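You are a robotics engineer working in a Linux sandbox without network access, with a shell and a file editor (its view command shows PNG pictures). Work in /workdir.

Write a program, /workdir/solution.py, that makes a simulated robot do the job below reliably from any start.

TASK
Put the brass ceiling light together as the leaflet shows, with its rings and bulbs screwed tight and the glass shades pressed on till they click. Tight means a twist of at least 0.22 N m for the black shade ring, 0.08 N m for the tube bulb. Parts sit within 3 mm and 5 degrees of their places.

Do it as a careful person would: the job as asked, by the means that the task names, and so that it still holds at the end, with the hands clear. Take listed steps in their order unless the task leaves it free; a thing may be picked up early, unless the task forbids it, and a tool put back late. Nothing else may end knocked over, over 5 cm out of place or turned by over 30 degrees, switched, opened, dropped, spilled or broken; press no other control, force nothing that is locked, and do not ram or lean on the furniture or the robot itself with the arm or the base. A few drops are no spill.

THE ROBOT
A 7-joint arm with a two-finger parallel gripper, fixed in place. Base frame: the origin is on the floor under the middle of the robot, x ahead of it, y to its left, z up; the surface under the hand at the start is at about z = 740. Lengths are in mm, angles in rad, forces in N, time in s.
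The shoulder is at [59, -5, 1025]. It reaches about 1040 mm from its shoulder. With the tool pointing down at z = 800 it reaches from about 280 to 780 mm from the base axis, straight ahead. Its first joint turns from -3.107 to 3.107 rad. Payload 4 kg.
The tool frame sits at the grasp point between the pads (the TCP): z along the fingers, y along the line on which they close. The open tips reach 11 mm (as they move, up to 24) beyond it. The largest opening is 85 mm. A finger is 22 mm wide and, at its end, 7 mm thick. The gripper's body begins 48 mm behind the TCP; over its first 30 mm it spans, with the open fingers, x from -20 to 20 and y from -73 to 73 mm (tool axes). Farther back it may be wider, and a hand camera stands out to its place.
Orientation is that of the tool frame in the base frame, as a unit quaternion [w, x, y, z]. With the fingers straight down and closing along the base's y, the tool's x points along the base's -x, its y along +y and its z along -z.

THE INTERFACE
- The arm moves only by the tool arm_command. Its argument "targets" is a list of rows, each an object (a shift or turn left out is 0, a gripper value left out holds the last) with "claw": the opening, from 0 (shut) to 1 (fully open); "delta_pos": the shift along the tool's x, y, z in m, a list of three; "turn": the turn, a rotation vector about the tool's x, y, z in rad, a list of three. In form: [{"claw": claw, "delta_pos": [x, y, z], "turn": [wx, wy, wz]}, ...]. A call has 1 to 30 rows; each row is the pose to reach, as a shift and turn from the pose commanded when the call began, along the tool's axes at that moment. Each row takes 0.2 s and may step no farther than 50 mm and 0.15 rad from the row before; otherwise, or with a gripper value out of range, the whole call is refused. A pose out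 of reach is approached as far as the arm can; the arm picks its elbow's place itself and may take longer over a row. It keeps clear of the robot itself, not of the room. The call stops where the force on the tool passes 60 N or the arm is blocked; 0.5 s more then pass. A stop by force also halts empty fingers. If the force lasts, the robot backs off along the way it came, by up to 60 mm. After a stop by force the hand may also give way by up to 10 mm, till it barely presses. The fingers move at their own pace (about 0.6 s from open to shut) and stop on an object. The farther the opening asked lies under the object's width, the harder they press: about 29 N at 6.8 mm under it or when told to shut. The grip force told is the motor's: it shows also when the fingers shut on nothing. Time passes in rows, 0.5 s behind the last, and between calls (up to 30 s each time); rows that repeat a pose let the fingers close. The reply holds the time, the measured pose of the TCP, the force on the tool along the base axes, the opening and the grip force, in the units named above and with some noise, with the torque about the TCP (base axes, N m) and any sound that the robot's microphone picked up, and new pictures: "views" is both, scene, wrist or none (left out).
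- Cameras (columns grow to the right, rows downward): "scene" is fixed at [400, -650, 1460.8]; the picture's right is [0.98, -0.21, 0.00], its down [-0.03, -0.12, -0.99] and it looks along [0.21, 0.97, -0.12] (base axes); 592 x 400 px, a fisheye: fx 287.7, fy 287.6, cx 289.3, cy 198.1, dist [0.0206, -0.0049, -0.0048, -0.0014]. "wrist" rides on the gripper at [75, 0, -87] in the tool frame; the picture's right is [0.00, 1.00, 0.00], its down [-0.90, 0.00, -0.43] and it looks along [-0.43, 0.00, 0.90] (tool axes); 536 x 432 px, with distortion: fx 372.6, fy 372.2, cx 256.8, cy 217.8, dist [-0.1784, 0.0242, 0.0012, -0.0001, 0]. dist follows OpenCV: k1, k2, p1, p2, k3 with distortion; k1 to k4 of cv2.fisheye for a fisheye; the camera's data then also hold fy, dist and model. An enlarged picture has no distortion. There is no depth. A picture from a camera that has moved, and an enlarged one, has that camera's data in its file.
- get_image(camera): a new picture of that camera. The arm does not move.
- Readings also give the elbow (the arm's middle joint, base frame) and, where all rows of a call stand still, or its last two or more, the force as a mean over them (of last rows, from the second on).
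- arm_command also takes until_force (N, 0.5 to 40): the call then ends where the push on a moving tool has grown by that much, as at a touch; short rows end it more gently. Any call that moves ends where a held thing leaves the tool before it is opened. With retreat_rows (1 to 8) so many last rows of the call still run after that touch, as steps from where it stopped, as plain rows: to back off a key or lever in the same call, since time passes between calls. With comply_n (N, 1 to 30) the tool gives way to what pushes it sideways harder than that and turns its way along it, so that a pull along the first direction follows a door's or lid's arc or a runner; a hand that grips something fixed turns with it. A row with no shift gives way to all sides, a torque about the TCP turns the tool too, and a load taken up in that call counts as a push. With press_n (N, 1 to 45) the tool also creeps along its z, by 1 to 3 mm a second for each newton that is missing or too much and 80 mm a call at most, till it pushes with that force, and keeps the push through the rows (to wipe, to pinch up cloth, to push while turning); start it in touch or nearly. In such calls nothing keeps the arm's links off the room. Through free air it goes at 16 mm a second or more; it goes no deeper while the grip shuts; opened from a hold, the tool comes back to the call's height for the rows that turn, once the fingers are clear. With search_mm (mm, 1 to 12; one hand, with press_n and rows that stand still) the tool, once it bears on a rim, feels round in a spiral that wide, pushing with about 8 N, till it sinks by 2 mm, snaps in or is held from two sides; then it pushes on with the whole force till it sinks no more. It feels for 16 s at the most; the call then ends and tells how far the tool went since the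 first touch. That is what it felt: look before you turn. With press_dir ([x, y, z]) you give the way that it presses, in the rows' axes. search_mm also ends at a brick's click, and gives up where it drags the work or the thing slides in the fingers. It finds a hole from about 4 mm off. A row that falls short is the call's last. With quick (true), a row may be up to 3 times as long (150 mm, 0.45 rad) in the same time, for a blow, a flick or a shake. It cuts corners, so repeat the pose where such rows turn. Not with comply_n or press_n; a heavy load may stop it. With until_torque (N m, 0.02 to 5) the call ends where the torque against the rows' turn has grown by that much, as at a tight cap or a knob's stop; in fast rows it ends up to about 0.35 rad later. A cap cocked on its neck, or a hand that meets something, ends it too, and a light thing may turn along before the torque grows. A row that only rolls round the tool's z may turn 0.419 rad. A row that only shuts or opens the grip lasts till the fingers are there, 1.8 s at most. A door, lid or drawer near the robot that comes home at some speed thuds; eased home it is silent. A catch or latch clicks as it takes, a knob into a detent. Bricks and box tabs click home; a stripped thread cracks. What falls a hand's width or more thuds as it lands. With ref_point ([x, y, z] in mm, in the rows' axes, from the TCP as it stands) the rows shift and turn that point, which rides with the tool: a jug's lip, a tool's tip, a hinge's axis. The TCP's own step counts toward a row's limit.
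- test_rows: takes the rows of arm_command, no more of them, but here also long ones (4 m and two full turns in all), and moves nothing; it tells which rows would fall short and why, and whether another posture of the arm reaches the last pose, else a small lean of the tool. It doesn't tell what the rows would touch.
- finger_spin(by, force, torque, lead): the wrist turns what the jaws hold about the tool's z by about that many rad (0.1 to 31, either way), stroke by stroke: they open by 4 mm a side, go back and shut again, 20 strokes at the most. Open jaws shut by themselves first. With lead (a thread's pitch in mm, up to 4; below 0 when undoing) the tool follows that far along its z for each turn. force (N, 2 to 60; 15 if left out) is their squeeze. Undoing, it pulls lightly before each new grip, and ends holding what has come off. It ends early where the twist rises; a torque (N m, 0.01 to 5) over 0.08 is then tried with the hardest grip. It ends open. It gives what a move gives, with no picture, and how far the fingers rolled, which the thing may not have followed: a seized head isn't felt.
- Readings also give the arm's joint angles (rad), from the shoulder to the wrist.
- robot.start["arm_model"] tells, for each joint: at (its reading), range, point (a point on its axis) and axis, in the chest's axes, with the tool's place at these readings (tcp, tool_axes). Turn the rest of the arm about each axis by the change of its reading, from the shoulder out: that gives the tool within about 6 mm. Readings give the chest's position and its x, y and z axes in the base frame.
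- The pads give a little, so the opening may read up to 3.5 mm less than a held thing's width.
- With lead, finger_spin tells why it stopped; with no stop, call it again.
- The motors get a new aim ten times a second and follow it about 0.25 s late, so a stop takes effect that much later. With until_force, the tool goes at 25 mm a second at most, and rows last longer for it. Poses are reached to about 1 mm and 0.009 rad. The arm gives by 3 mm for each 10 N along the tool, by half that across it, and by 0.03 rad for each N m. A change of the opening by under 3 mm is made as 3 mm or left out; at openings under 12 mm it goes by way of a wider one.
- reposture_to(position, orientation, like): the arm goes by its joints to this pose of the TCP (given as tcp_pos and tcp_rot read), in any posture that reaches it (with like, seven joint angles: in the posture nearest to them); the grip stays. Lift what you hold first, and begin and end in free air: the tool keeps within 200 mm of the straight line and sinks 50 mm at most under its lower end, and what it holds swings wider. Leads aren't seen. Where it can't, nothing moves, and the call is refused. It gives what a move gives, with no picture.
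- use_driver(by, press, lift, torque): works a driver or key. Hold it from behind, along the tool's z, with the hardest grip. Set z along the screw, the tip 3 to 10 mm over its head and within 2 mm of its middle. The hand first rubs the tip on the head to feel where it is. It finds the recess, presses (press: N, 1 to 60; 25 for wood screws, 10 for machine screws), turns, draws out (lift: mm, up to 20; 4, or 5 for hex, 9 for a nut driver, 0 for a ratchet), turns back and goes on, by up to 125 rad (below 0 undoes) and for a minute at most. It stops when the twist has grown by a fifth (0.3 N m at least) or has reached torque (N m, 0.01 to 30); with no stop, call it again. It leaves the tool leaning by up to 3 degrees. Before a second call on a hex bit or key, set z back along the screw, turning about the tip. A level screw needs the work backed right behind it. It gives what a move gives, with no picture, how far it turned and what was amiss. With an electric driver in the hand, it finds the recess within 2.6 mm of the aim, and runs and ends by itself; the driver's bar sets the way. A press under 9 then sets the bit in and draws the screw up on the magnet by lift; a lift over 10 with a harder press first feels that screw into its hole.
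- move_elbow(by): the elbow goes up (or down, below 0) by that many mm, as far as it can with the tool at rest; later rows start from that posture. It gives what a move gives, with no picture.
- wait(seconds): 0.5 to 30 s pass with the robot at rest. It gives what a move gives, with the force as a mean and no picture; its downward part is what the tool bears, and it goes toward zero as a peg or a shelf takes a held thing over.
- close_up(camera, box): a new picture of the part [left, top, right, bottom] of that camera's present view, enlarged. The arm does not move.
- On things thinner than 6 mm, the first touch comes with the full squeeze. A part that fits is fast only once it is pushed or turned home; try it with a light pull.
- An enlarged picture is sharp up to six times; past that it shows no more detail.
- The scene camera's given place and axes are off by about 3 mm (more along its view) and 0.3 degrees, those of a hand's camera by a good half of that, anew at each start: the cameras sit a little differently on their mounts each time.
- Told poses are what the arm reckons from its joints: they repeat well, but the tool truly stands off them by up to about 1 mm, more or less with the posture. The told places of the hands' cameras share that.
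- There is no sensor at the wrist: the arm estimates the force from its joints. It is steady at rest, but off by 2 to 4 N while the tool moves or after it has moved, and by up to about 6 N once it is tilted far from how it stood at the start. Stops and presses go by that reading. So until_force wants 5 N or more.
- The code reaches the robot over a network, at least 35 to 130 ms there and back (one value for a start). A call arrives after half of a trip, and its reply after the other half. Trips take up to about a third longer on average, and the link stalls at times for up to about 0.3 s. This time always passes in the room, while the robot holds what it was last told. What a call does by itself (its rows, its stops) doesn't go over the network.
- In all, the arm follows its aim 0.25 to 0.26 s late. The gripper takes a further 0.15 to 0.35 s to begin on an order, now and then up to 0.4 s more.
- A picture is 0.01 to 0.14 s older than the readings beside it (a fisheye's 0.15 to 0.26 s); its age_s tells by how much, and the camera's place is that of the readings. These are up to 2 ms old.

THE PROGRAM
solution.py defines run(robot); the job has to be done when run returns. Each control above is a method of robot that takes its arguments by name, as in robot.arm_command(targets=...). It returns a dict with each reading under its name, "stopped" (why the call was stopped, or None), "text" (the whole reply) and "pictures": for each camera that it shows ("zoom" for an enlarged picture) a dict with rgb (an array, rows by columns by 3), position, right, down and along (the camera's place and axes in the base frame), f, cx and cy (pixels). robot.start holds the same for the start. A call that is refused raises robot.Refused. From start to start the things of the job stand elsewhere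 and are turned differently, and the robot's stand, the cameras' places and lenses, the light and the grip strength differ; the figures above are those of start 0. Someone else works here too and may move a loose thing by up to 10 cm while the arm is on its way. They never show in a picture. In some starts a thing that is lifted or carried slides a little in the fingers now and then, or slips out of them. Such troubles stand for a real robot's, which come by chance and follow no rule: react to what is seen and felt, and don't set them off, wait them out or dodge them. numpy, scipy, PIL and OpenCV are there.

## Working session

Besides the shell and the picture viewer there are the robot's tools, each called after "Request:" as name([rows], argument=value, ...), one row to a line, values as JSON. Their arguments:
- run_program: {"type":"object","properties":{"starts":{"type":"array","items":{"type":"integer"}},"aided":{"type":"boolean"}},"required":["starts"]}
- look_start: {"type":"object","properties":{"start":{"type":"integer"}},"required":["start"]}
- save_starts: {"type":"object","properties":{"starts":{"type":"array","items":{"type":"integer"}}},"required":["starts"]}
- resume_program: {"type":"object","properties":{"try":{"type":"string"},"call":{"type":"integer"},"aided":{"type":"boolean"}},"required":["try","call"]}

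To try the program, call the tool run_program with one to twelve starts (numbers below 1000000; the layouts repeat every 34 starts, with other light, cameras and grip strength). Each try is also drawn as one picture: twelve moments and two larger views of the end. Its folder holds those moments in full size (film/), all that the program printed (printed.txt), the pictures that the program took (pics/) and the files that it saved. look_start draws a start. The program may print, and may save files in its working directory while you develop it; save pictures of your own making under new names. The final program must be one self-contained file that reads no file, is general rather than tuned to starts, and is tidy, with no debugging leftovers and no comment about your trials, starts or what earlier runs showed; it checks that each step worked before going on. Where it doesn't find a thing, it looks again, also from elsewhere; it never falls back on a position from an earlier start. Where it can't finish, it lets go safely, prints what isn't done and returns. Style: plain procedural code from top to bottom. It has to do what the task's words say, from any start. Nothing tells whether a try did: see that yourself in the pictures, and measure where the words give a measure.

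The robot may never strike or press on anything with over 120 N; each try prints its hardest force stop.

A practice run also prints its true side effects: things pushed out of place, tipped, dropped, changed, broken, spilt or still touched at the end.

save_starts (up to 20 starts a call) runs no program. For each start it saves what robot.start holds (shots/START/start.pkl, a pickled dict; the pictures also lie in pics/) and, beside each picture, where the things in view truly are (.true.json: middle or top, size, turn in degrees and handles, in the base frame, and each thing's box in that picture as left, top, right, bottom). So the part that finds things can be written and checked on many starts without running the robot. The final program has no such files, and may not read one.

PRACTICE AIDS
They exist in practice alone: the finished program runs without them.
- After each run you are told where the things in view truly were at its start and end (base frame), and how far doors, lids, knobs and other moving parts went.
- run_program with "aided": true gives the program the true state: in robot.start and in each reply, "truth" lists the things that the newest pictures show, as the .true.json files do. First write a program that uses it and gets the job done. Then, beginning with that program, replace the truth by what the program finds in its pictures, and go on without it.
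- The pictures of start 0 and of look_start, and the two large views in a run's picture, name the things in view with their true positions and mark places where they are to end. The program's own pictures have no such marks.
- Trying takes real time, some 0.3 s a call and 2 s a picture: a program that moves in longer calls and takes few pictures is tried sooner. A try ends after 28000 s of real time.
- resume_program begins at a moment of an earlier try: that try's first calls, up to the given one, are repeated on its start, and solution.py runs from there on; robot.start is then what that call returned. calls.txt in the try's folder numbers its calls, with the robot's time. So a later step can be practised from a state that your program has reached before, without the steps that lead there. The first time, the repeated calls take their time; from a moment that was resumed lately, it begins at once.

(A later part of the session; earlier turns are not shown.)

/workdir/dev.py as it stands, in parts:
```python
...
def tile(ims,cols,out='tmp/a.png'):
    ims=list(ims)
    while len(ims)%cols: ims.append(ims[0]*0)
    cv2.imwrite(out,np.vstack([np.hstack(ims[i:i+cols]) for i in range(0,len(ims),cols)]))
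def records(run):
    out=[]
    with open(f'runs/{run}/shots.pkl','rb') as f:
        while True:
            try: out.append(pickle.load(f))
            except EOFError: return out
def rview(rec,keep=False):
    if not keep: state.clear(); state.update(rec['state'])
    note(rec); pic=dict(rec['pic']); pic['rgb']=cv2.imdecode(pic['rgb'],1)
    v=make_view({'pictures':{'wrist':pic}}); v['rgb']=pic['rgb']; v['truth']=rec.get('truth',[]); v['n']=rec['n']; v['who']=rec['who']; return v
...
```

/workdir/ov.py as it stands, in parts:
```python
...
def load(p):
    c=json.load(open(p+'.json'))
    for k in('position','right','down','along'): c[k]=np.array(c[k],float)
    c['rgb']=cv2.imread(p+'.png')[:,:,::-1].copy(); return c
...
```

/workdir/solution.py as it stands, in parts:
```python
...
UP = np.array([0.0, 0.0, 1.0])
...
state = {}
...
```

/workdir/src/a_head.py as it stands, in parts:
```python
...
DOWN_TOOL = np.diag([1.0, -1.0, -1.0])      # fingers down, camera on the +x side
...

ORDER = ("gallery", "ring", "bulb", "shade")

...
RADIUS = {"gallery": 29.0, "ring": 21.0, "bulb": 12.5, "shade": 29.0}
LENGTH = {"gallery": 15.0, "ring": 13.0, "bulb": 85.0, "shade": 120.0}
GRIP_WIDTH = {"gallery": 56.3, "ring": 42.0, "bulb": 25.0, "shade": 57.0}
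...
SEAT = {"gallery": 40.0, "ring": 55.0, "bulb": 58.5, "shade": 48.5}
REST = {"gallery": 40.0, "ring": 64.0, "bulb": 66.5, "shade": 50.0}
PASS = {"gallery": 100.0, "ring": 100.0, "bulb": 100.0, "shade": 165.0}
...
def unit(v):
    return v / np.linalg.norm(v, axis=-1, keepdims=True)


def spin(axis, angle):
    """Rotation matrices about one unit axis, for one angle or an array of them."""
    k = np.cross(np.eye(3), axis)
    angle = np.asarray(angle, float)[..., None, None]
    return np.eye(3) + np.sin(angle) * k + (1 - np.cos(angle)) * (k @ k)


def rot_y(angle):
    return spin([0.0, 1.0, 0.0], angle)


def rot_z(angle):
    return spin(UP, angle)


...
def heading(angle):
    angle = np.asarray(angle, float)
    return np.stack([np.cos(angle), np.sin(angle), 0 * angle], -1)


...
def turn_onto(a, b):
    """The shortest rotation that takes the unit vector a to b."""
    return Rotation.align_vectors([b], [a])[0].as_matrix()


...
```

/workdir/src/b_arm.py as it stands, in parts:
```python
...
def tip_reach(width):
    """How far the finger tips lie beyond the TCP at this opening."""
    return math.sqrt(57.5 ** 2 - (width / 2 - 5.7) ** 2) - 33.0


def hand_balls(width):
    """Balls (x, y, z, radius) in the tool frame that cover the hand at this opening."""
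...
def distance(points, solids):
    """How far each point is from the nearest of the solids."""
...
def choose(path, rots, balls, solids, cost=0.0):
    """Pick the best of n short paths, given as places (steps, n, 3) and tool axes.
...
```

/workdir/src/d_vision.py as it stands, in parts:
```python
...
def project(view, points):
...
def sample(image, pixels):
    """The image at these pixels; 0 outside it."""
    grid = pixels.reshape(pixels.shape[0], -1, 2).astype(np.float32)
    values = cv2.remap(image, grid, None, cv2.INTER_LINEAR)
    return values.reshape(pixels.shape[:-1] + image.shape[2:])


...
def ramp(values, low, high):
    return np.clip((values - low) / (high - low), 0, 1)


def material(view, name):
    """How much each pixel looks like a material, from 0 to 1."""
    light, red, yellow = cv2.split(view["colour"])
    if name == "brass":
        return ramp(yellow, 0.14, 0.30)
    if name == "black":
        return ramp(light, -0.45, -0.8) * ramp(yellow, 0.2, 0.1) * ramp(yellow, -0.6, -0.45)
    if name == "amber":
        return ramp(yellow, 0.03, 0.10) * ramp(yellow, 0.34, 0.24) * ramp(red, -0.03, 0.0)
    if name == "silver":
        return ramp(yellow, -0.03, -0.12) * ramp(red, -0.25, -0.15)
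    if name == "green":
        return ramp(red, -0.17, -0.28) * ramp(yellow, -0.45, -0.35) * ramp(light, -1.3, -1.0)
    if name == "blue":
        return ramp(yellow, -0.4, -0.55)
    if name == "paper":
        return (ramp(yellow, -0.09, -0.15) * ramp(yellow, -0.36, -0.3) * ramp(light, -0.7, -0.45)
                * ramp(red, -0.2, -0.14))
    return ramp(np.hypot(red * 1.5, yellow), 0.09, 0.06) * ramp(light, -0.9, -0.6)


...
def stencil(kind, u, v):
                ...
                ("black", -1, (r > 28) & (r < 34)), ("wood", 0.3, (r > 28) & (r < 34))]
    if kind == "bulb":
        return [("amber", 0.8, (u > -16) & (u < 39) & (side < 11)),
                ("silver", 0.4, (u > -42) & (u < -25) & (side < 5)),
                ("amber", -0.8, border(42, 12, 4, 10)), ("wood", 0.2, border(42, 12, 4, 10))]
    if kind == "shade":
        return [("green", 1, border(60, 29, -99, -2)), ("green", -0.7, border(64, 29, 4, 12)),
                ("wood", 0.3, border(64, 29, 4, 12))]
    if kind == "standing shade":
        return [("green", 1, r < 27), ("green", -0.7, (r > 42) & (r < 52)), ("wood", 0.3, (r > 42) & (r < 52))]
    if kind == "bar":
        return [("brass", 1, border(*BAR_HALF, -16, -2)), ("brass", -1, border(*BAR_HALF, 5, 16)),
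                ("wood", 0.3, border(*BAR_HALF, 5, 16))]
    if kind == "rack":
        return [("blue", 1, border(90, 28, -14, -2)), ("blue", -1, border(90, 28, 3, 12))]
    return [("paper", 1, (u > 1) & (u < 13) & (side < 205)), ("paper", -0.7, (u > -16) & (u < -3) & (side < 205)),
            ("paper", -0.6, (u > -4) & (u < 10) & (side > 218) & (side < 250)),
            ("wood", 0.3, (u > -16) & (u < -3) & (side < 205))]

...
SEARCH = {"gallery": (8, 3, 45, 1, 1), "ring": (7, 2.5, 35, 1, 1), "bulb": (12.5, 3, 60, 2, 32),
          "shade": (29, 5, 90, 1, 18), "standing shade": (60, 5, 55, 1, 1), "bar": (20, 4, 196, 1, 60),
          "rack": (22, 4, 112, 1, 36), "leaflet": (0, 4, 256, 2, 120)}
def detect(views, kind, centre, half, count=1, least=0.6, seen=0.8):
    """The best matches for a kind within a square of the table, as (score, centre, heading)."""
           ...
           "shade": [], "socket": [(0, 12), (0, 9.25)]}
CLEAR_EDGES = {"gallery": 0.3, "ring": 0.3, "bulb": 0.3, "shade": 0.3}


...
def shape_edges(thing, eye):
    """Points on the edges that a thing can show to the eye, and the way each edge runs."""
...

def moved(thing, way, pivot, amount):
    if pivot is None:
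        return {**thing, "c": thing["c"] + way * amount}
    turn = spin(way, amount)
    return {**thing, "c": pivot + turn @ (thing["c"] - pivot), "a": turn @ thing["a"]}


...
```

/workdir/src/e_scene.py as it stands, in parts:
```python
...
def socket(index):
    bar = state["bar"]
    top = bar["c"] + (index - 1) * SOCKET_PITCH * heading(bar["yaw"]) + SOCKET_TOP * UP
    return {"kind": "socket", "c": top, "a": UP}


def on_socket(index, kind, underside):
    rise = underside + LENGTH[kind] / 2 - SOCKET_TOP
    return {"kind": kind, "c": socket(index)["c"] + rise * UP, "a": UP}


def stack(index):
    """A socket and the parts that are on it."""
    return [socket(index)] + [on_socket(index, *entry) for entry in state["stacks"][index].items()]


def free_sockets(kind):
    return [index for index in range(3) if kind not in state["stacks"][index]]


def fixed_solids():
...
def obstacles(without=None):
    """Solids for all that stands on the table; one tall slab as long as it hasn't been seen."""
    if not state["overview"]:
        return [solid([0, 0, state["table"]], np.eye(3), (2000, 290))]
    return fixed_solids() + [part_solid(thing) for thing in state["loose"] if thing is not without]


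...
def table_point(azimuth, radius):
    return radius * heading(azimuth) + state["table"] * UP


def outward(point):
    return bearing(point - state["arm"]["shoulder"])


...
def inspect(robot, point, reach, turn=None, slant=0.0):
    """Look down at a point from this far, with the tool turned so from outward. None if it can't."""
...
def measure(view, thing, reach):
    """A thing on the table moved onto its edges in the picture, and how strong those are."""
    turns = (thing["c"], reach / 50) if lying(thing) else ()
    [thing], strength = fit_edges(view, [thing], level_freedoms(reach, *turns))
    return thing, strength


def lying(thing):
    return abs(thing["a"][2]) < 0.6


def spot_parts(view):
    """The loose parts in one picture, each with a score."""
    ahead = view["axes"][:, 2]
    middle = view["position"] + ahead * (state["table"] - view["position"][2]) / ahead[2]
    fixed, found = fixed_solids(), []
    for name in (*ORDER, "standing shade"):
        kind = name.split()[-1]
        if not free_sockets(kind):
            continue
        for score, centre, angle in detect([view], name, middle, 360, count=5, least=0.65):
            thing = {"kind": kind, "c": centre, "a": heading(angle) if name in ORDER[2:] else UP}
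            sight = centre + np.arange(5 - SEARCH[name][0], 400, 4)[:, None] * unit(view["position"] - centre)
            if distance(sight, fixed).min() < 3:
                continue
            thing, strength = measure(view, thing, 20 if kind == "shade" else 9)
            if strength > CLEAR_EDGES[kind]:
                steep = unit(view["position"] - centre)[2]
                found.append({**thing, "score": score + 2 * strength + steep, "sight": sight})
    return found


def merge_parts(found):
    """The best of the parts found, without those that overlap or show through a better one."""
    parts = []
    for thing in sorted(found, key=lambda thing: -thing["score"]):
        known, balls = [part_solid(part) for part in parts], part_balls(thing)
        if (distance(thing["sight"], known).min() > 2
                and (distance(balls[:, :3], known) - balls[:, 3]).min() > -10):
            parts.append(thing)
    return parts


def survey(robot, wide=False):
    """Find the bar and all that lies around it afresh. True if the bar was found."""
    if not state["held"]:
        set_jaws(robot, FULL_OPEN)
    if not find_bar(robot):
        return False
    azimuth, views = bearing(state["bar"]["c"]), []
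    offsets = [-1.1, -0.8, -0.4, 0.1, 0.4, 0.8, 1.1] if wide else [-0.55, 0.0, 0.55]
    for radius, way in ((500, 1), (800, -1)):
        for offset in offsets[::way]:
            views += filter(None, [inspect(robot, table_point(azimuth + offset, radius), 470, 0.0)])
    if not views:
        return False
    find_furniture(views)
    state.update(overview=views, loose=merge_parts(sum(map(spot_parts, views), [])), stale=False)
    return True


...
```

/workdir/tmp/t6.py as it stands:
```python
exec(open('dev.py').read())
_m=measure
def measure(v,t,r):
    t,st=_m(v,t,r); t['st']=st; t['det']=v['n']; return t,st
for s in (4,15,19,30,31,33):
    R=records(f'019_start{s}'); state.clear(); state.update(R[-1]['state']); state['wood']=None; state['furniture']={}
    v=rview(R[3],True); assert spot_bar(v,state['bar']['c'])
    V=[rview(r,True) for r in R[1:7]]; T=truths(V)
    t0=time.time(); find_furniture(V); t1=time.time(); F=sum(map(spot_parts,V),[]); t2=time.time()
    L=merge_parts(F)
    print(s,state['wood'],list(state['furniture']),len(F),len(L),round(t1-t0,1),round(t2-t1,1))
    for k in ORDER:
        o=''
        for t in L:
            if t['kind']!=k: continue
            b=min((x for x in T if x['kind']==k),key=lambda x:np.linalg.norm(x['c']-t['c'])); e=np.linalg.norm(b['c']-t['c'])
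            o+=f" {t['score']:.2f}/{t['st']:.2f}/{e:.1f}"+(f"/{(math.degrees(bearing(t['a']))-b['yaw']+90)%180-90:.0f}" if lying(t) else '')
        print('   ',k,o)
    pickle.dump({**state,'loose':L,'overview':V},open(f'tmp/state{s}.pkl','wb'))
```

```bash
cd /workdir && python3 - <<'E'
s=open('src/d_vision.py').read()
s=s.replace('''        return ramp(yellow, 0.03, 0.10) * ramp(yellow, 0.34, 0.24) * ramp(red, -0.03, 0.0)''','''        return (ramp(yellow, 0.03, 0.10) * ramp(yellow, 0.34, 0.24) * ramp(red, -0.03, 0.0)
                * ramp(light, -0.5, -0.3))''')
s=s.replace('''    if kind == "standing shade":
        return [("green", 1, r < 27), ("green", -0.7, (r > 42) & (r < 52)), ("wood", 0.3, (r > 42) & (r < 52))]
''','')
s=s.replace('''"standing shade": (60, 5, 55, 1, 1), ''','')
s=s.replace('''def moved(thing,''','''def green_match(view, shade):
    """How well a shade's outline holds the picture's green, up to 1."""
    outline = cv2.convexHull(project(view, shape_edges(shade, view["position"])[0]).astype(np.int32))
    inside = cv2.fillConvexPoly(np.zeros(view["open"].shape, np.uint8), outline, 1)
    band = (cv2.dilate(inside, np.ones((17, 17))) - cv2.dilate(inside, np.ones((5, 5)))) * view["open"]
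    green, inside = material(view, "green"), inside * view["open"]
    return ((green * inside).sum() / max(inside.sum(), 0.6 * cv2.contourArea(outline))
            - (green * band).sum() / max(band.sum(), 1))


def moved(thing,''')
s=s.replace('''CLEAR_EDGES = {"gallery": 0.3, "ring": 0.3, "bulb": 0.3, "shade": 0.3}
''','')
open('src/d_vision.py','w').write(s)
s=open('src/e_scene.py').read()
old=s[s.index('def spot_parts('):s.index('def merge_parts(')]
s=s.replace(old,'''def spot_parts(view):
    """The loose parts that one picture may show, each with a score and its line of sight."""
    eye, ahead = view["position"], view["axes"][:, 2]
    middle = eye + ahead * (state["table"] - eye[2]) / ahead[2]
    fixed, found = fixed_solids(), []
    for kind in filter(free_sockets, ORDER):
        for match, centre, angle in detect([view], kind, middle, 360, 5, 0.45 if kind == "shade" else 0.7):
            back = unit(eye - centre)
            sight = centre + np.arange(-5, 400, 4)[:, None] * back
            guesses = [(centre, heading(angle) if kind in ("bulb", "shade") else UP, 9)]
            if kind == "shade":
                guesses = [(centre, heading(angle), 20), (centre + back * 31 / back[2], UP, 35)]
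            for place, axis, reach in guesses if distance(sight, fixed).min() > 3 else []:
                thing, strength = measure(view, {"kind": kind, "c": place, "a": axis}, reach)
                match = 1.3 * green_match(view, thing) if kind == "shade" else match
                if match > 0.7 and strength > 0.38:
                    found.append({**thing, "score": match + 2 * strength + back[2], "sight": sight})
    return found


''')
s=s.replace('''    turns = (thing["c"], reach / 50) if''','''    turns = (thing["c"], min(reach / 45, 0.25)) if''')
open('src/e_scene.py','w').write(s)
E
python3 tmp/t6.py
```

```text
4 [4.81 0.18 0.34] ['rack', 'leaflet'] 39 12 4.9 10.4
    gallery  3.59/0.68/1.2 3.57/0.66/3.1 3.56/0.72/2.6
    ring  3.51/0.69/1.5 3.46/0.70/2.4 3.45/0.71/2.7
    bulb  3.21/0.52/2.2/1 3.17/0.51/1.2/-2 3.16/0.52/2.4/-1
    shade  3.26/0.60/2.7/74 3.18/0.60/2.0/-90 3.11/0.55/0.2/89
15 [5.08 0.16 0.31] ['rack', 'leaflet'] 38 12 4.7 10.7
    gallery  3.53/0.69/3.9 3.51/0.64/2.3 3.50/0.61/1.2
    ring  3.47/0.66/2.7 3.46/0.69/3.3 3.45/0.67/2.7
    bulb  3.31/0.52/3.2/-1 3.31/0.51/1.9/-1 3.21/0.52/2.1/1
    shade  3.16/0.56/1.9/-89 3.06/0.56/3.4/65 3.02/0.53/2.1/-88
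19 [4.84 0.16 0.3 ] ['rack', 'leaflet'] 29 12 5.2 10.8
    gallery  3.61/0.70/2.0 3.60/0.74/1.4 3.55/0.66/2.3
    ring  3.59/0.72/1.4 3.58/0.71/1.0 3.51/0.74/2.2
    bulb  3.33/0.54/1.2/-1 3.32/0.54/2.1/-3 3.19/0.58/2.2/-0
    shade  3.26/0.59/0.8/71 3.26/0.59/1.9/88 3.25/0.60/0.7/90
30 [4.84 0.08 0.24] ['rack', 'leaflet'] 32 11 5.4 10.2
    gallery  3.47/0.61/1.7 3.46/0.60/2.6 3.41/0.63/2.2
    ring  3.44/0.66/3.1 3.39/0.66/1.2 3.35/0.66/2.1
    bulb  3.32/0.50/1.7/-2 3.15/0.53/1.5/2 3.03/0.52/0.8/-2
    shade  3.12/0.56/0.2/85 3.07/0.60/1.6/-2
31 [4.83 0.19 0.31] ['rack', 'leaflet'] 34 12 4.6 9.9
    gallery  3.50/0.62/1.6 3.47/0.62/3.5 3.47/0.62/2.2
    ring  3.52/0.67/3.4 3.51/0.68/3.2 3.47/0.67/3.7
    bulb  3.27/0.53/2.6/-0 3.27/0.50/1.9/-4 3.21/0.52/2.7/-0
    shade  3.16/0.55/3.1/88 3.12/0.59/3.6/-87 2.73/0.54/3.1/-71
33 [4.97 0.16 0.3 ] ['rack', 'leaflet'] 34 12 4.6 9.1
    gallery  3.53/0.62/1.5 3.51/0.74/3.2 3.19/0.72/3.0
    ring  3.50/0.69/3.0 3.40/0.67/2.2 3.37/0.71/2.0
    bulb  3.29/0.52/2.8/2 3.27/0.60/3.5/6 3.23/0.54/3.5/2
    shade  3.13/0.57/2.1/-89 3.13/0.56/2.7/78 3.11/0.57/1.8/90
```

```bash
cd /workdir && cat > tmp/t7.py <<'E'
exec(open('dev.py').read())
state.clear(); state.update(pickle.load(open(f'tmp/state30.pkl','rb')))
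V=[rview(r,True) for r in records('019_start30')]
ims=[[],[]]
for v in V:
    t,st=measure(v,{'kind':'shade','c':np.array([638,-323,800.]),'a':UP},8)
    if st>.3:
        px=project(v,t['c']); print(v['n'],st,green_match(v,t),sample(v['colour'],px[None]))
        u,w=px.astype(int)
        for k,im in enumerate((v['rgb'][:,:,::-1],np.dstack([material(v,'green')*255]*3).astype(np.uint8))):
            ims[k].append(cv2.copyMakeBorder(im,200,200,200,200,0)[w+100:w+300,u+100:u+300])
tile(ims[0]+ims[1],len(ims[0]))
E
python3 tmp/t7.py
```

```text
4 0.578491 0.0977007 [[0. 0. 0.]]
7 0.46825388 0.48553112 [[-0.43 -0.37  0.01]]
10 0.47512925 0.17978771 [[-0.5  -0.32 -0.02]]
12 0.4932296 0.4459324 [[-0.37 -0.36 -0.03]]
18 0.46980423 0.43583846 [[-0.46 -0.37  0.03]]
20 0.47242984 0.026266098 [[0. 0. 0.]]
24 0.49186522 0.5460341 [[-0.38 -0.35 -0.03]]
26 0.5129917 0.6354605 [[-0.49 -0.42  0.  ]]
```

View /workdir/tmp/a.png

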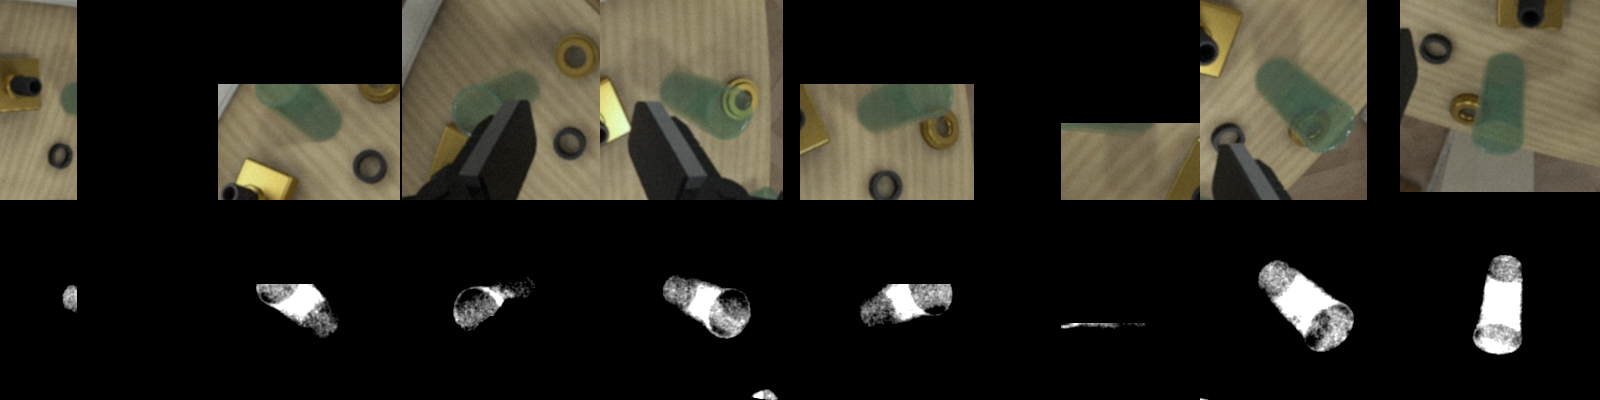

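```bash
cd /workdir && python3 - <<'E'
s=open('src/d_vision.py').read()
s=s.replace('''        return ramp(red, -0.17, -0.28) * ramp(yellow, -0.45, -0.35) * ramp(light, -1.3, -1.0)''','''        return (ramp(red, -0.08, -0.15) * ramp(0.6 * yellow - red, 0.07, 0.14)
                * ramp(yellow, -0.55, -0.42) * ramp(light, -1.3, -1.0))''')
open('src/d_vision.py','w').write(s)
s=open('src/e_scene.py').read()
old=s[s.index('    offsets = [-1.1,'):s.index('    if not views:')]
s=s.replace(old,'''    for radius, count, way in ((460, 3, 1), (640, 4, -1), (820, 3, 1)):
        span = 1.0 if wide else 0.17 * count
        for offset in np.linspace(-way * span, way * span, count + 3 * wide):
            views += filter(None, [inspect(robot, table_point(azimuth + offset, radius), 470, 0.0)])
''')
open('src/e_scene.py','w').write(s)
E
python3 tmp/t6.py | grep -v -e gallery -e ring -e bulb
cat > src/f_plan.py <<'E'


# ---------------------------------------------------------------- planning grasps and placings

def in_tool(thing, p, rot):
    """A thing as it sits in the hand at this pose, midway between the pads."""
    return {"kind": thing["kind"], "c": rot.T @ (thing["c"] - p) * (1, 0, 1), "a": rot.T @ thing["a"]}


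def held_now():
    held = state["held"]
    return {**held, "c": state["p"] + state["rot"] @ held["c"], "a": state["rot"] @ held["a"]}


def top_grasps(thing):
    """Grasps of an upright part, as (part with its axis as it will be mounted, p, rot, cost)."""
    kind = thing["kind"]
    for yaw, degrees in itertools.product(np.arange(24) * math.pi / 12, range(-40, 41, 8)):
        pitch = math.radians(degrees * (1.5 if kind == "shade" else 1))
        level = rot_z(outward(thing["c"]) + yaw) @ DOWN_TOOL
        rot = level @ rot_y(pitch)
        if kind == "shade":
            p = thing["c"] + (60 - min(40, 18 / math.cos(pitch))) * UP
        else:
            side = math.copysign(1, pitch)
            corner = thing["c"] - (LENGTH[kind] / 2 - 1.5) * UP
            corner = corner - side * (11 - 14 * abs(math.sin(pitch))) * level[:, 0]
            p = corner - rot @ (-11 * side, 0, tip_reach(2 * RADIUS[kind]))
        yield thing, p, rot, abs(degrees) / 10


def side_grasps(thing, opening):
    """Grasps across a lying tube; the slope is the angle between the fingers and its axis."""
    kind = thing["kind"]
    width = 2 * RADIUS[kind]
    ends, slopes = ((1, -1), range(50, 91, 10)) if kind == "shade" else ((1,), range(40, 131, 10))
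    for end, slope, roll, flip in itertools.product(ends, slopes, range(-24, 25, 4), (1, -1)):
        axis = end * thing["a"]
        below = spin(axis, math.radians(roll)) @ -UP
        z = below * math.sin(math.radians(slope)) - axis * math.cos(math.radians(slope))
        y = flip * np.cross(axis, below)
        rot = np.stack([np.cross(y, z), y, z], 1)
        room = [(RADIUS[kind] - 1.5 - 11 * abs(rot[2, 0]) - (w / 2 + 7) * abs(rot[2, 1])) / -rot[2, 2]
                + tip_reach(width) - tip_reach(w) for w in (width, opening)]
        overlap = min(*room, 16.0)
        if overlap > 2.5:
            station = 11.0 if kind == "bulb" else max(6.0, 126 - 2 * slope)
            p = thing["c"] + station * axis - z * (tip_reach(width) - overlap)
            yield {**thing, "a": axis}, p, rot, abs(slope - 70) / 40 + abs(roll) / 12 + 4 / overlap


def plan_placing(held, sockets):
    """The best socket for a part that is held like this, as a dict; None if there is none."""
    kind, plans = held["kind"], []
    rots = rot_z(np.arange(36) * math.pi / 18) @ turn_onto(held["a"] * (1, -1, -1), UP) @ DOWN_TOOL
    balls, solids = hand_balls(GRIP_WIDTH[kind] + 16), obstacles(state["aim"])
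    for index in sockets:
        over, rest = [on_socket(index, kind, height[kind])["c"] - rots @ held["c"] for height in (PASS, REST)]
        best = choose([over, (over + rest) / 2, rest - 4 * UP, rest - 70 * rots[..., 2]], rots, balls, solids)
        if best:
            plans.append({"index": index, "p": over[best[0]], "rot": rots[best[0]], "q": best[1],
                          "price": best[2] - np.linalg.norm(socket(index)["c"][:2]) / 150})
    return min(plans, key=lambda plan: plan["price"], default=None)


def plan_grasp(thing, to_mount):
    """The best free grasp of a part, if asked one from which it can be put on; or None."""
    width, plans, placings = 2 * RADIUS[thing["kind"]], [], {}
    state["aim"] = thing
    for spare, shift, extra in ((20, 0, 0), (12, 0, 0.6), (12, 4.5, 2), (12, -4.5, 2), (5, 0, 3),
                                (12, 7.5, 5), (12, -7.5, 5)):
        if plans and extra > 1:
            break
        grasps = list(side_grasps(thing, width + spare) if lying(thing) else top_grasps(thing))
        costs = []
        for part, p, rot, cost in grasps:
            held = in_tool(part, p, rot)
            key = tuple(np.round(held["a"], 2))
            if to_mount and key not in placings:
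                placings[key] = plan_placing(held, free_sockets(thing["kind"]))
            costs.append(cost + extra + (to_mount and (placings[key] or {"price": np.inf})["price"]))
        rots = np.array([grasp[2] for grasp in grasps])
        places = np.array([grasp[1] for grasp in grasps]) + shift * rots[..., 1]
        path = [places - back * rots[..., 2] for back in (APPROACH, 60, 40, 25, 12, 0)]
        best = choose([*path, places + LIFT * UP], rots, hand_balls(width + spare), obstacles(thing),
                      np.array(costs))
        if best:
            index = best[0]
            plans.append({"thing": thing, "part": grasps[index][0], "p": places[index], "rot": rots[index],
                          "q": best[1], "opening": width + spare, "price": best[2]})
    return min(plans, key=lambda plan: plan["price"], default=None)
E
python3 - <<'E'
s=open('/workdir/src/a_head.py').read()
s=s.replace('''ORDER = (''','''APPROACH = 100.0
LIFT = 80.0

ORDER = (''')
open('/workdir/src/a_head.py','w').write(s)
E
cat > tmp/t8.py <<'E'
exec(open('dev.py').read())
for s in (4,15,19,30,31,33):
    state.clear(); state.update(pickle.load(open(f'tmp/state{s}.pkl','rb'))); print(s)
    for kind in ORDER:
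        for _ in range(3):
            t0=time.time()
            parts=[t for t in state['loose'] if t['kind']==kind]
            P=[p for p in (plan_grasp(t,True) for t in parts) if p]
            if not P:
                print('   NONE',kind,[(t['c'],t['a'],plan_grasp(t,False) is not None) for t in parts]); 
                for i in free_sockets(kind): state['stacks'][i][kind]=SEAT[kind]
                state['loose']=[t for t in state['loose'] if t['kind']!=kind]; break
            p=min(P,key=lambda p:p['price']); held=in_tool(p['part'],p['p'],p['rot']); state['aim']=p['thing']
            pl=plan_placing(held,free_sockets(kind))
            print(f"   {kind:8s} r={np.linalg.norm(p['thing']['c'][:2]-[60,0]):.0f} price {p['price']:.1f} open {p['opening']} a_t {held['a']} c_t {held['c']} roll {math.degrees(math.asin(p['rot'][2,1])):.0f} sock {pl['index']} {pl['price']:.1f} q5,7 {p['q'][[4,6]]} {pl['q'][[4,6]]} {time.time()-t0:.1f}s")
            state['loose']=[t for t in state['loose'] if t is not p['thing']]; state['stacks'][pl['index']][kind]=SEAT[kind]
E
python3 tmp/t8.py
```

```text
4 [4.81 0.18 0.34] ['rack', 'leaflet'] 38 12 4.5 9.3
    shade  3.36/0.60/2.7/74 3.28/0.60/2.0/-90 3.23/0.55/0.2/89
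15 [5.08 0.16 0.31] ['rack', 'leaflet'] 37 12 4.5 9.9
    shade  3.25/0.56/1.8/-89 3.18/0.56/3.4/65 3.15/0.53/2.1/-88
19 [4.84 0.16 0.3 ] ['rack', 'leaflet'] 29 12 4.4 10.2
    shade  3.36/0.59/1.9/88 3.36/0.59/0.8/71 3.36/0.60/0.7/90
30 [4.84 0.08 0.24] ['rack', 'leaflet'] 40 12 5.0 10.2
    shade  3.24/0.56/0.2/85 3.16/0.60/1.6/-2 2.96/0.49/2.9
31 [4.83 0.19 0.31] ['rack', 'leaflet'] 33 12 4.6 9.7
    shade  3.27/0.55/3.1/88 3.23/0.59/3.6/-87 2.85/0.54/3.1/-71
33 [4.97 0.16 0.3 ] ['rack', 'leaflet'] 35 12 4.8 10.2
    shade  3.27/0.57/2.1/-89 3.24/0.56/2.7/78 3.22/0.57/1.8/90
4
   gallery  r=384 price -1.1 open 78.0 a_t [ 0.  0. -1.] c_t [ 0.    0.   13.57] roll 0 sock 0 -2.3 q5,7 [0. 0.] [-0.   -0.54] 1.6s
   gallery  r=600 price -1.0 open 78.0 a_t [ 0.  0. -1.] c_t [ 0.    0.   13.57] roll 0 sock 2 -2.2 q5,7 [-0.   -0.52] [-0.   -0.64] 0.8s
   gallery  r=287 price -0.0 open 78.0 a_t [-0.14  0.   -0.99] c_t [ 1.2  -0.   14.89] roll 0 sock 1 -2.2 q5,7 [0. 0.] [0.11 0.69] 0.3s
   ring     r=388 price -0.8 open 62.0 a_t [ 0.  0. -1.] c_t [ 0.    0.   17.43] roll 0 sock 0 -2.0 q5,7 [0. 0.] [ 0.   -0.54] 1.6s
   ring     r=397 price -0.7 open 62.0 a_t [ 0.  0. -1.] c_t [ 0.    0.   17.43] roll 0 sock 2 -1.9 q5,7 [-0.  0.] [-0.   -0.64] 0.8s
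   ring     r=299 price 0.1 open 62.0 a_t [ 0.  0. -1.] c_t [ 0.    0.   17.43] roll 0 sock 1 -1.9 q5,7 [-0.    1.05] [ 0.   -0.59] 0.3s
   bulb     r=465 price -0.7 open 45.0 a_t [-0.94  0.   -0.34] c_t [10.34  0.   20.16] roll 0 sock 0 -2.5 q5,7 [-0.51  1.87] [-1.35 -0.41] 1.4s
   bulb     r=336 price 0.3 open 45.0 a_t [-1. -0. -0.] c_t [11.   0.  13.1] roll 0 sock 2 -1.9 q5,7 [-0.  -0.3] [ 1.85 -0.19] 0.7s
   bulb     r=418 price 1.6 open 37.0 a_t [ 1. -0. -0.] c_t [-11.    0.   13.1] roll 0 sock 1 -1.9 q5,7 [0.   1.03] [-1.26 -0.28] 0.3s
   shade    r=710 price -1.0 open 78.0 a_t [-0.94  0.   -0.34] c_t [5.64 0.   5.62] roll 0 sock 0 -2.5 q5,7 [ 0.32 -0.97] [-1.32 -0.58] 1.1s
   shade    r=540 price -0.8 open 78.0 a_t [ 0.94  0.   -0.34] c_t [-5.64 -0.    5.62] roll -0 sock 2 -2.3 q5,7 [-0.35 -1.03] [-1.58  0.46] 0.7s
   shade    r=643 price 4.4 open 78.0 a_t [-1.  0. -0.] c_t [6.   0.   3.57] roll -0 sock 1 2.1 q5,7 [-0.   -0.79] [-2.11  0.22] 0.2s
15
   gallery  r=528 price -1.9 open 78.0 a_t [ 0.  0. -1.] c_t [ 0.    0.   13.57] roll 0 sock 0 -3.1 q5,7 [-0.    0.26] [-0.   0.1] 1.4s
   gallery  r=444 price -1.8 open 78.0 a_t [ 0.  0. -1.] c_t [ 0.    0.   13.57] roll 0 sock 2 -3.0 q5,7 [-0.  0.] [-0.   -0.28] 0.8s
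   gallery  r=325 price -1.5 open 78.0 a_t [ 0.  0. -1.] c_t [ 0.    0.   13.57] roll 0 sock 1 -3.0 q5,7 [0. 0.] [-0.   -0.09] 0.3s
   ring     r=479 price -1.6 open 62.0 a_t [ 0.  0. -1.] c_t [ 0.    0.   17.43] roll 0 sock 0 -2.8 q5,7 [0. 0.] [-0.  -0.6] 1.4s
   ring     r=389 price -1.5 open 62.0 a_t [ 0.  0. -1.] c_t [ 0.    0.   17.43] roll 0 sock 2 -2.7 q5,7 [-0.   -0.52] [0.   0.42] 0.8s
   ring     r=466 price -1.5 open 62.0 a_t [ 0.  0. -1.] c_t [ 0.   -0.   17.43] roll 0 sock 1 -2.7 q5,7 [0.   0.79] [-0.    0.61] 0.3s
   bulb     r=553 price -1.5 open 45.0 a_t [-0.94  0.   -0.34] c_t [10.34 -0.   20.16] roll 0 sock 0 -3.3 q5,7 [ 0.49 -1.23] [-1.67 -0.48] 1.6s
   bulb     r=449 price -1.4 open 45.0 a_t [ 0.94  0.   -0.34] c_t [-10.34  -0.    20.16] roll -0 sock 2 -3.2 q5,7 [-0.19 -0.5 ] [ 1.14 -2.31] 0.9s
   NONE bulb [(array([674.27, 319.14, 752.5 ]), array([ 1.  , -0.09,  0.  ]), False)]
   shade    r=619 price -1.8 open 78.0 a_t [-0.94  0.   -0.34] c_t [ 5.64 -0.    5.62] roll 0 sock 0 -3.3 q5,7 [-0.3   0.71] [-1.16 -0.96] 1.1s
   shade    r=694 price -1.7 open 78.0 a_t [-0.94 -0.   -0.34] c_t [ 5.64 -0.    5.62] roll 0 sock 2 -3.2 q5,7 [ 0.15 -0.38] [1.86 0.52] 0.6s
   shade    r=432 price -0.8 open 78.0 a_t [ 0.77  0.   -0.64] c_t [-19.92  -0.    20.28] roll -0 sock 1 -2.7 q5,7 [0.64 0.65] [ 1.46 -1.17] 0.3s
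19
   gallery  r=558 price -1.4 open 78.0 a_t [ 0.  0. -1.] c_t [ 0.    0.   13.57] roll 0 sock 2 -2.6 q5,7 [0. 0.] [-0.   -0.44] 1.5s
   gallery  r=515 price -1.0 open 78.0 a_t [ 0.  0. -1.] c_t [ 0.    0.   13.57] roll 0 sock 1 -2.2 q5,7 [0. 0.] [-0.   -0.26] 0.8s
   gallery  r=333 price -0.6 open 78.0 a_t [ 0.  0. -1.] c_t [ 0.    0.   13.57] roll 0 sock 0 -1.9 q5,7 [-0.  0.] [-0.   -0.21] 0.3s
   ring     r=460 price -1.1 open 62.0 a_t [ 0.  0. -1.] c_t [ 0.    0.   17.43] roll 0 sock 2 -2.3 q5,7 [0. 0.] [-0.   -0.44] 1.5s
   ring     r=638 price -0.7 open 62.0 a_t [ 0.  0. -1.] c_t [ 0.    0.   17.43] roll 0 sock 1 -1.9 q5,7 [-0.    0.26] [-0.   -0.26] 0.8s
   ring     r=340 price -0.3 open 62.0 a_t [ 0.  0. -1.] c_t [ 0.    0.   17.43] roll 0 sock 0 -1.6 q5,7 [0. 0.] [ 0.   -0.21] 0.3s
   bulb     r=674 price -0.5 open 45.0 a_t [ 1. -0. -0.] c_t [-11.    0.   13.1] roll -0 sock 2 -2.7 q5,7 [-0. -1.] [-1.39  0.07] 1.4s
   bulb     r=630 price 3.2 open 37.0 a_t [ 0.98 -0.   -0.17] c_t [-10.83  -0.    20.99] roll -12 sock 1 -2.3 q5,7 [-0.29 -0.63] [-1.5  0. ] 0.8s
   NONE bulb [(array([740.18, 537.13, 752.5 ]), array([0.7 , 0.72, 0.  ]), True)]
   shade    r=666 price -1.3 open 78.0 a_t [-0.94 -0.   -0.34] c_t [ 5.64 -0.    5.62] roll 0 sock 2 -2.8 q5,7 [-0.38  1.2 ] [1.13 0.79] 1.1s
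   shade    r=705 price -0.6 open 78.0 a_t [-0.94  0.   -0.34] c_t [5.64 0.   5.62] roll 0 sock 0 -2.1 q5,7 [ 0.36 -1.32] [-1.28 -0.44] 0.6s
   shade    r=441 price -0.4 open 78.0 a_t [ 0.94 -0.   -0.34] c_t [-5.64 -0.    5.62] roll -0 sock 1 -1.8 q5,7 [0.25 0.64] [-1.55  0.39] 0.3s
30
   gallery  r=392 price -1.7 open 78.0 a_t [ 0.  0. -1.] c_t [ 0.    0.   13.57] roll 0 sock 0 -2.9 q5,7 [-0.  0.] [0.   0.32] 1.4s
   gallery  r=693 price -1.0 open 78.0 a_t [ 0.  0. -1.] c_t [ 0.    0.   13.57] roll 0 sock 1 -2.5 q5,7 [ 0.   -0.26] [-0.    0.15] 0.7s
   gallery  r=724 price -0.2 open 78.0 a_t [ 0.14  0.   -0.99] c_t [-1.2   0.   14.89] roll 0 sock 2 -2.3 q5,7 [-0.  0.] [-0.1   0.58] 0.2s
   ring     r=414 price -1.4 open 62.0 a_t [ 0.  0. -1.] c_t [ 0.    0.   17.43] roll 0 sock 0 -2.6 q5,7 [0. 0.] [-0.   -0.55] 1.5s
   ring     r=577 price -0.9 open 62.0 a_t [ 0.  0. -1.] c_t [ 0.    0.   17.43] roll 0 sock 1 -2.2 q5,7 [ 0.   -0.26] [-0.    0.15] 0.8s
   ring     r=333 price -0.6 open 62.0 a_t [ 0.  0. -1.] c_t [ 0.    0.   17.43] roll 0 sock 2 -1.9 q5,7 [-0.  0.] [-0.   -0.06] 0.3s
   bulb     r=569 price -1.3 open 45.0 a_t [ 0.94 -0.   -0.34] c_t [-10.34  -0.    20.16] roll 0 sock 0 -3.0 q5,7 [0.26 0.82] [ 1.28 -0.3 ] 1.4s
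   bulb     r=391 price -0.4 open 45.0 a_t [ 0.94 -0.   -0.34] c_t [-10.34   0.    20.16] roll -0 sock 1 -2.6 q5,7 [0.12 0.29] [ 1.56 -0.31] 0.7s
   bulb     r=410 price -0.0 open 45.0 a_t [-0.94  0.   -0.34] c_t [10.34 -0.   20.16] roll 0 sock 2 -2.5 q5,7 [-0.39  2.26] [0.99 0.59] 0.3s
   shade    r=662 price -1.9 open 78.0 a_t [ 0.  0. -1.] c_t [ 0.  0. 42.] roll 0 sock 0 -3.1 q5,7 [0. 0.] [-0.   -0.03] 1.1s
   shade    r=269 price -0.9 open 78.0 a_t [ 0.94 -0.   -0.34] c_t [-5.64  0.    5.62] roll -0 sock 2 -2.3 q5,7 [-0.16 -0.3 ] [ 1.01 -2.44] 0.6s
   shade    r=548 price -0.8 open 78.0 a_t [-0.94 -0.   -0.34] c_t [ 5.64 -0.    5.62] roll -0 sock 1 -2.3 q5,7 [ 0.47 -1.16] [-1.77 -0.39] 0.3s
31
   gallery  r=373 price -1.8 open 78.0 a_t [ 0.  0. -1.] c_t [ 0.    0.   13.57] roll 0 sock 1 -3.0 q5,7 [-0.    0.26] [-0.   -0.91] 1.2s
   gallery  r=472 price -1.3 open 78.0 a_t [ 0.14  0.   -0.99] c_t [-1.2  -0.   14.89] roll 0 sock 2 -3.5 q5,7 [-0.19  1.56] [ 0.01 -0.08] 0.6s
   gallery  r=858 price 6.0 open 70.0 a_t [ 0.53  0.   -0.85] c_t [-4.78  0.   16.38] roll 0 sock 0 -2.6 q5,7 [-0.46  0.93] [-0.96  1.51] 0.2s
   ring     r=419 price -1.5 open 62.0 a_t [ 0.  0. -1.] c_t [ 0.    0.   17.43] roll 0 sock 1 -2.7 q5,7 [ 0.   -0.52] [-0.   -0.21] 1.3s
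   ring     r=562 price -1.2 open 62.0 a_t [ 0.14  0.   -0.99] c_t [-1.34 -0.   18.74] roll 0 sock 2 -3.2 q5,7 [-0.  0.] [ 0.01 -0.08] 0.7s
   ring     r=639 price -1.1 open 62.0 a_t [ 0.  0. -1.] c_t [ 0.    0.   17.43] roll 0 sock 0 -2.3 q5,7 [-0.  0.] [-0.   -0.38] 0.3s
   bulb     r=512 price -1.9 open 45.0 a_t [ 0.94 -0.   -0.34] c_t [-10.34   0.    20.16] roll -0 sock 2 -3.7 q5,7 [-0.44 -1.24] [ 0.57 -0.2 ] 1.4s
   bulb     r=627 price -1.5 open 45.0 a_t [-0.94 -0.   -0.34] c_t [10.34  0.   20.16] roll 0 sock 1 -3.2 q5,7 [ 0.39 -1.  ] [-1.4 -0.7] 0.7s
   bulb     r=554 price -0.3 open 45.0 a_t [-0.94  0.   -0.34] c_t [10.34  0.   20.16] roll 0 sock 0 -2.8 q5,7 [-0.43  0.92] [1.18 0.72] 0.3s
   shade    r=474 price -2.0 open 78.0 a_t [ 0.94  0.   -0.34] c_t [-5.64  0.    5.62] roll -0 sock 2 -3.7 q5,7 [-0.58 -1.86] [ 1.03 -0.55] 1.0s
   shade    r=715 price -1.7 open 78.0 a_t [-0.94 -0.   -0.34] c_t [ 5.64 -0.    5.62] roll 0 sock 1 -3.1 q5,7 [ 0.15 -0.38] [-2.09 -0.45] 0.6s
   shade    r=658 price -0.8 open 78.0 a_t [ 0.98  0.   -0.17] c_t [-5.91 -0.    4.61] roll -0 sock 0 -2.7 q5,7 [-0.16 -1.18] [-1.32  0.36] 0.2s
33
   gallery  r=537 price -1.9 open 78.0 a_t [ 0.  0. -1.] c_t [ 0.    0.   13.57] roll 0 sock 2 -3.1 q5,7 [-0.  0.] [ 0.   -0.74] 1.5s
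   gallery  r=365 price -1.5 open 78.0 a_t [ 0.  0. -1.] c_t [ 0.    0.   13.57] roll 0 sock 1 -2.7 q5,7 [ 0. -0.] [ 0.   -0.42] 0.8s
   gallery  r=693 price -1.1 open 78.0 a_t [ 0.  0. -1.] c_t [ 0.    0.   13.57] roll 0 sock 0 -2.4 q5,7 [0. 0.] [ 0.   -0.41] 0.3s
   ring     r=388 price -1.6 open 62.0 a_t [ 0.  0. -1.] c_t [ 0.    0.   17.43] roll 0 sock 2 -2.8 q5,7 [0. 0.] [-0.   -0.05] 1.2s
   ring     r=677 price -1.2 open 62.0 a_t [ 0.  0. -1.] c_t [ 0.    0.   17.43] roll 0 sock 1 -2.4 q5,7 [-0.  0.] [0.  0.1] 0.6s
   ring     r=883 price 3.1 open 62.0 a_t [ 0.53  0.   -0.85] c_t [-5.31  0.   20.08] roll 0 sock 0 -2.0 q5,7 [ 0. -0.] [-1.25  1.82] 0.2s
   bulb     r=473 price -1.3 open 45.0 a_t [ 0.94  0.   -0.34] c_t [-10.34  -0.    20.16] roll -0 sock 2 -3.3 q5,7 [0.22 0.59] [-1.14  2.21] 1.5s
   bulb     r=579 price 2.0 open 37.0 a_t [ 0.94 -0.   -0.34] c_t [-10.34   0.    21.58] roll 4 sock 1 -2.8 q5,7 [0.34 0.85] [-1.44  0.34] 0.8s
   bulb     r=774 price 10.5 open 37.0 a_t [-1. -0. -0.] c_t [11.   -0.   20.63] roll -20 sock 0 -2.1 q5,7 [-0.31 -0.56] [-1.47 -0.17] 0.4s
   shade    r=575 price -1.9 open 78.0 a_t [-0.94  0.   -0.34] c_t [ 5.64 -0.    5.62] roll 0 sock 2 -3.3 q5,7 [-0.37  0.84] [1.19 0.99] 1.1s
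   shade    r=654 price -1.2 open 78.0 a_t [-0.94 -0.   -0.34] c_t [ 5.64 -0.    5.62] roll -0 sock 1 -2.8 q5,7 [ 0.38 -1.66] [1.91 0.41] 0.6s
   shade    r=606 price -0.5 open 78.0 a_t [ 0.98  0.   -0.17] c_t [-5.91  0.    4.61] roll -0 sock 0 -2.5 q5,7 [0.1  0.58] [-1.19  2.51] 0.2s
```

```bash
cd /workdir && cat > tmp/t7.py <<'E'
exec(open('dev.py').read())
state.clear(); state.update(pickle.load(open(f'tmp/state31.pkl','rb')))
v=rview(records('019_start31')[4],True)
ims=[]
for x in (11,7):
    ys=np.arange(25,85,.125); zs=np.arange(20,-45,-.125)
    P=np.stack(np.broadcast_arrays(x,-ys[None],zs[:,None]),-1)
    im=sample(v['rgb'],project(v,v['p']+P@v['rot'].T))[:,:,::-1]
    im=(255*(im/255.)**.55).astype(np.uint8).copy()
    for y in range(30,85,5): cv2.line(im,(int((y-25)*8),0),(int((y-25)*8),8),(0,0,255),1); cv2.putText(im,str(y),(int((y-25)*8)-8,20),0,.35,(0,0,255))
    for z in range(15,-45,-5): cv2.line(im,(0,int((20-z)*8)),(8,int((20-z)*8)),(0,0,255),1); cv2.putText(im,str(z),(10,int((20-z)*8)+4),0,.35,(0,0,255))
    for b in hand_balls(85):
        if b[1]>0 and b[3]<15: cv2.circle(im,(int((b[1]-25)*8),int((20-b[2])*8)),int(b[3]*8),(0,255,0),1)
    ims.append(im)
tile(ims,2)
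E
python3 tmp/t7.py
```

```text
(no output)
```

View /workdir/tmp/a.png

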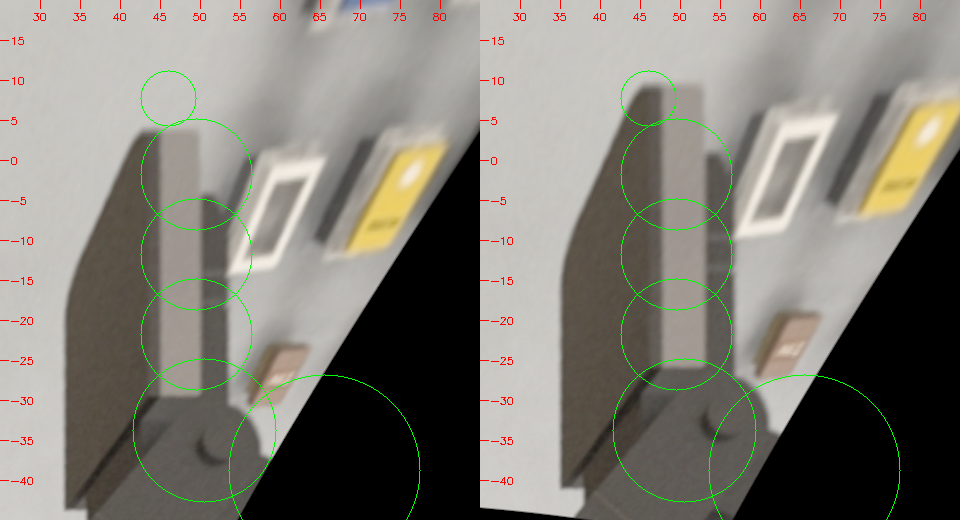

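```bash
cd /workdir && grep -h -i -E "spin|rolled|heard|snap|left the" runs/*/printed.txt | cut -c1-420 | sed 's/p=\[/[/' | tail -22
```

```text
spin         t=102.3 [584.8, -45.1, 820.9] F=[0.6, -0.4, -0.7] M=[0.0, 0.09, -0.13] w=61.6 g=0.1 stop=None ['mean force: [0.58, -0.31, -0.43]', 'fingers rolled: 16.057', 'strokes: 6']
spin         t=141.0 [584.6, -45.5, 820.4] F=[-0.7, 0.4, 0.1] M=[-0.13, 0.04, 0.06] w=62.7 g=0.1 stop=the twist at the wrist rose to the torque asked for ['mean force: [-0.42, 0.2, 0.03]', 'fingers rolled: 3.368', 'strokes: 4', 'stopped: the twist at the wrist rose to the torque asked for']
spin     t=257 [584.8, -44.6, 872.7] F=[2.0, 0.5, -0.6] w=36.1 g=0.0 stop= ['mean force: [1.95, 0.34, -0.6]', 'fingers rolled: 16.057', 'strokes: 6']
spin     t=283 [584.9, -44.6, 872.6] F=[-0.6, -0.1, -0.6] w=36.1 g=0.0 stop=the twist at the wrist rose to the torque asked for ['mean force: [-0.5, -0.21, -0.79]', 'fingers rolled: 2.513', 'strokes: 3']
up       t=302 [689.3, -85.7, 900.0] F=[0.5, -0.4, -0.3] w=4.0 g=0.0 stop=stopped in row 4: the held thing left the tool; the commande []
press15  t=338 [585.7, -43.2, 930.6] F=[-3.8, 1.7, 13.8] w=48.0 g=2.7 stop= ['mean force: [-2.46, 0.94, 14.38]', 'heard: snap']
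press30  t=345 [587.2, -38.6, 931.2] F=[-1.3, 0.4, 0.6] w=46.0 g=0.5 stop=stopped in row 6: the held thing left the tool; the commande ['mean force: [-9.0, 3.83, 29.11]']
press    t=352 [587.8, -37.9, 924.1] F=[-0.1, 0.7, -0.5] w=48.0 g=1.9 stop=stopped in row 1: the held thing left the tool; the commande ['heard: pop', 'stops so far: 1, the hardest at 60 N']
press25  t=326 [583.4, -48.3, 863.7] F=[-1.7, 1.0, 21.2] w=57.2 g=28.9 stop= ['mean force: [-0.66, 0.67, 21.6]', 'heard: snap']
```

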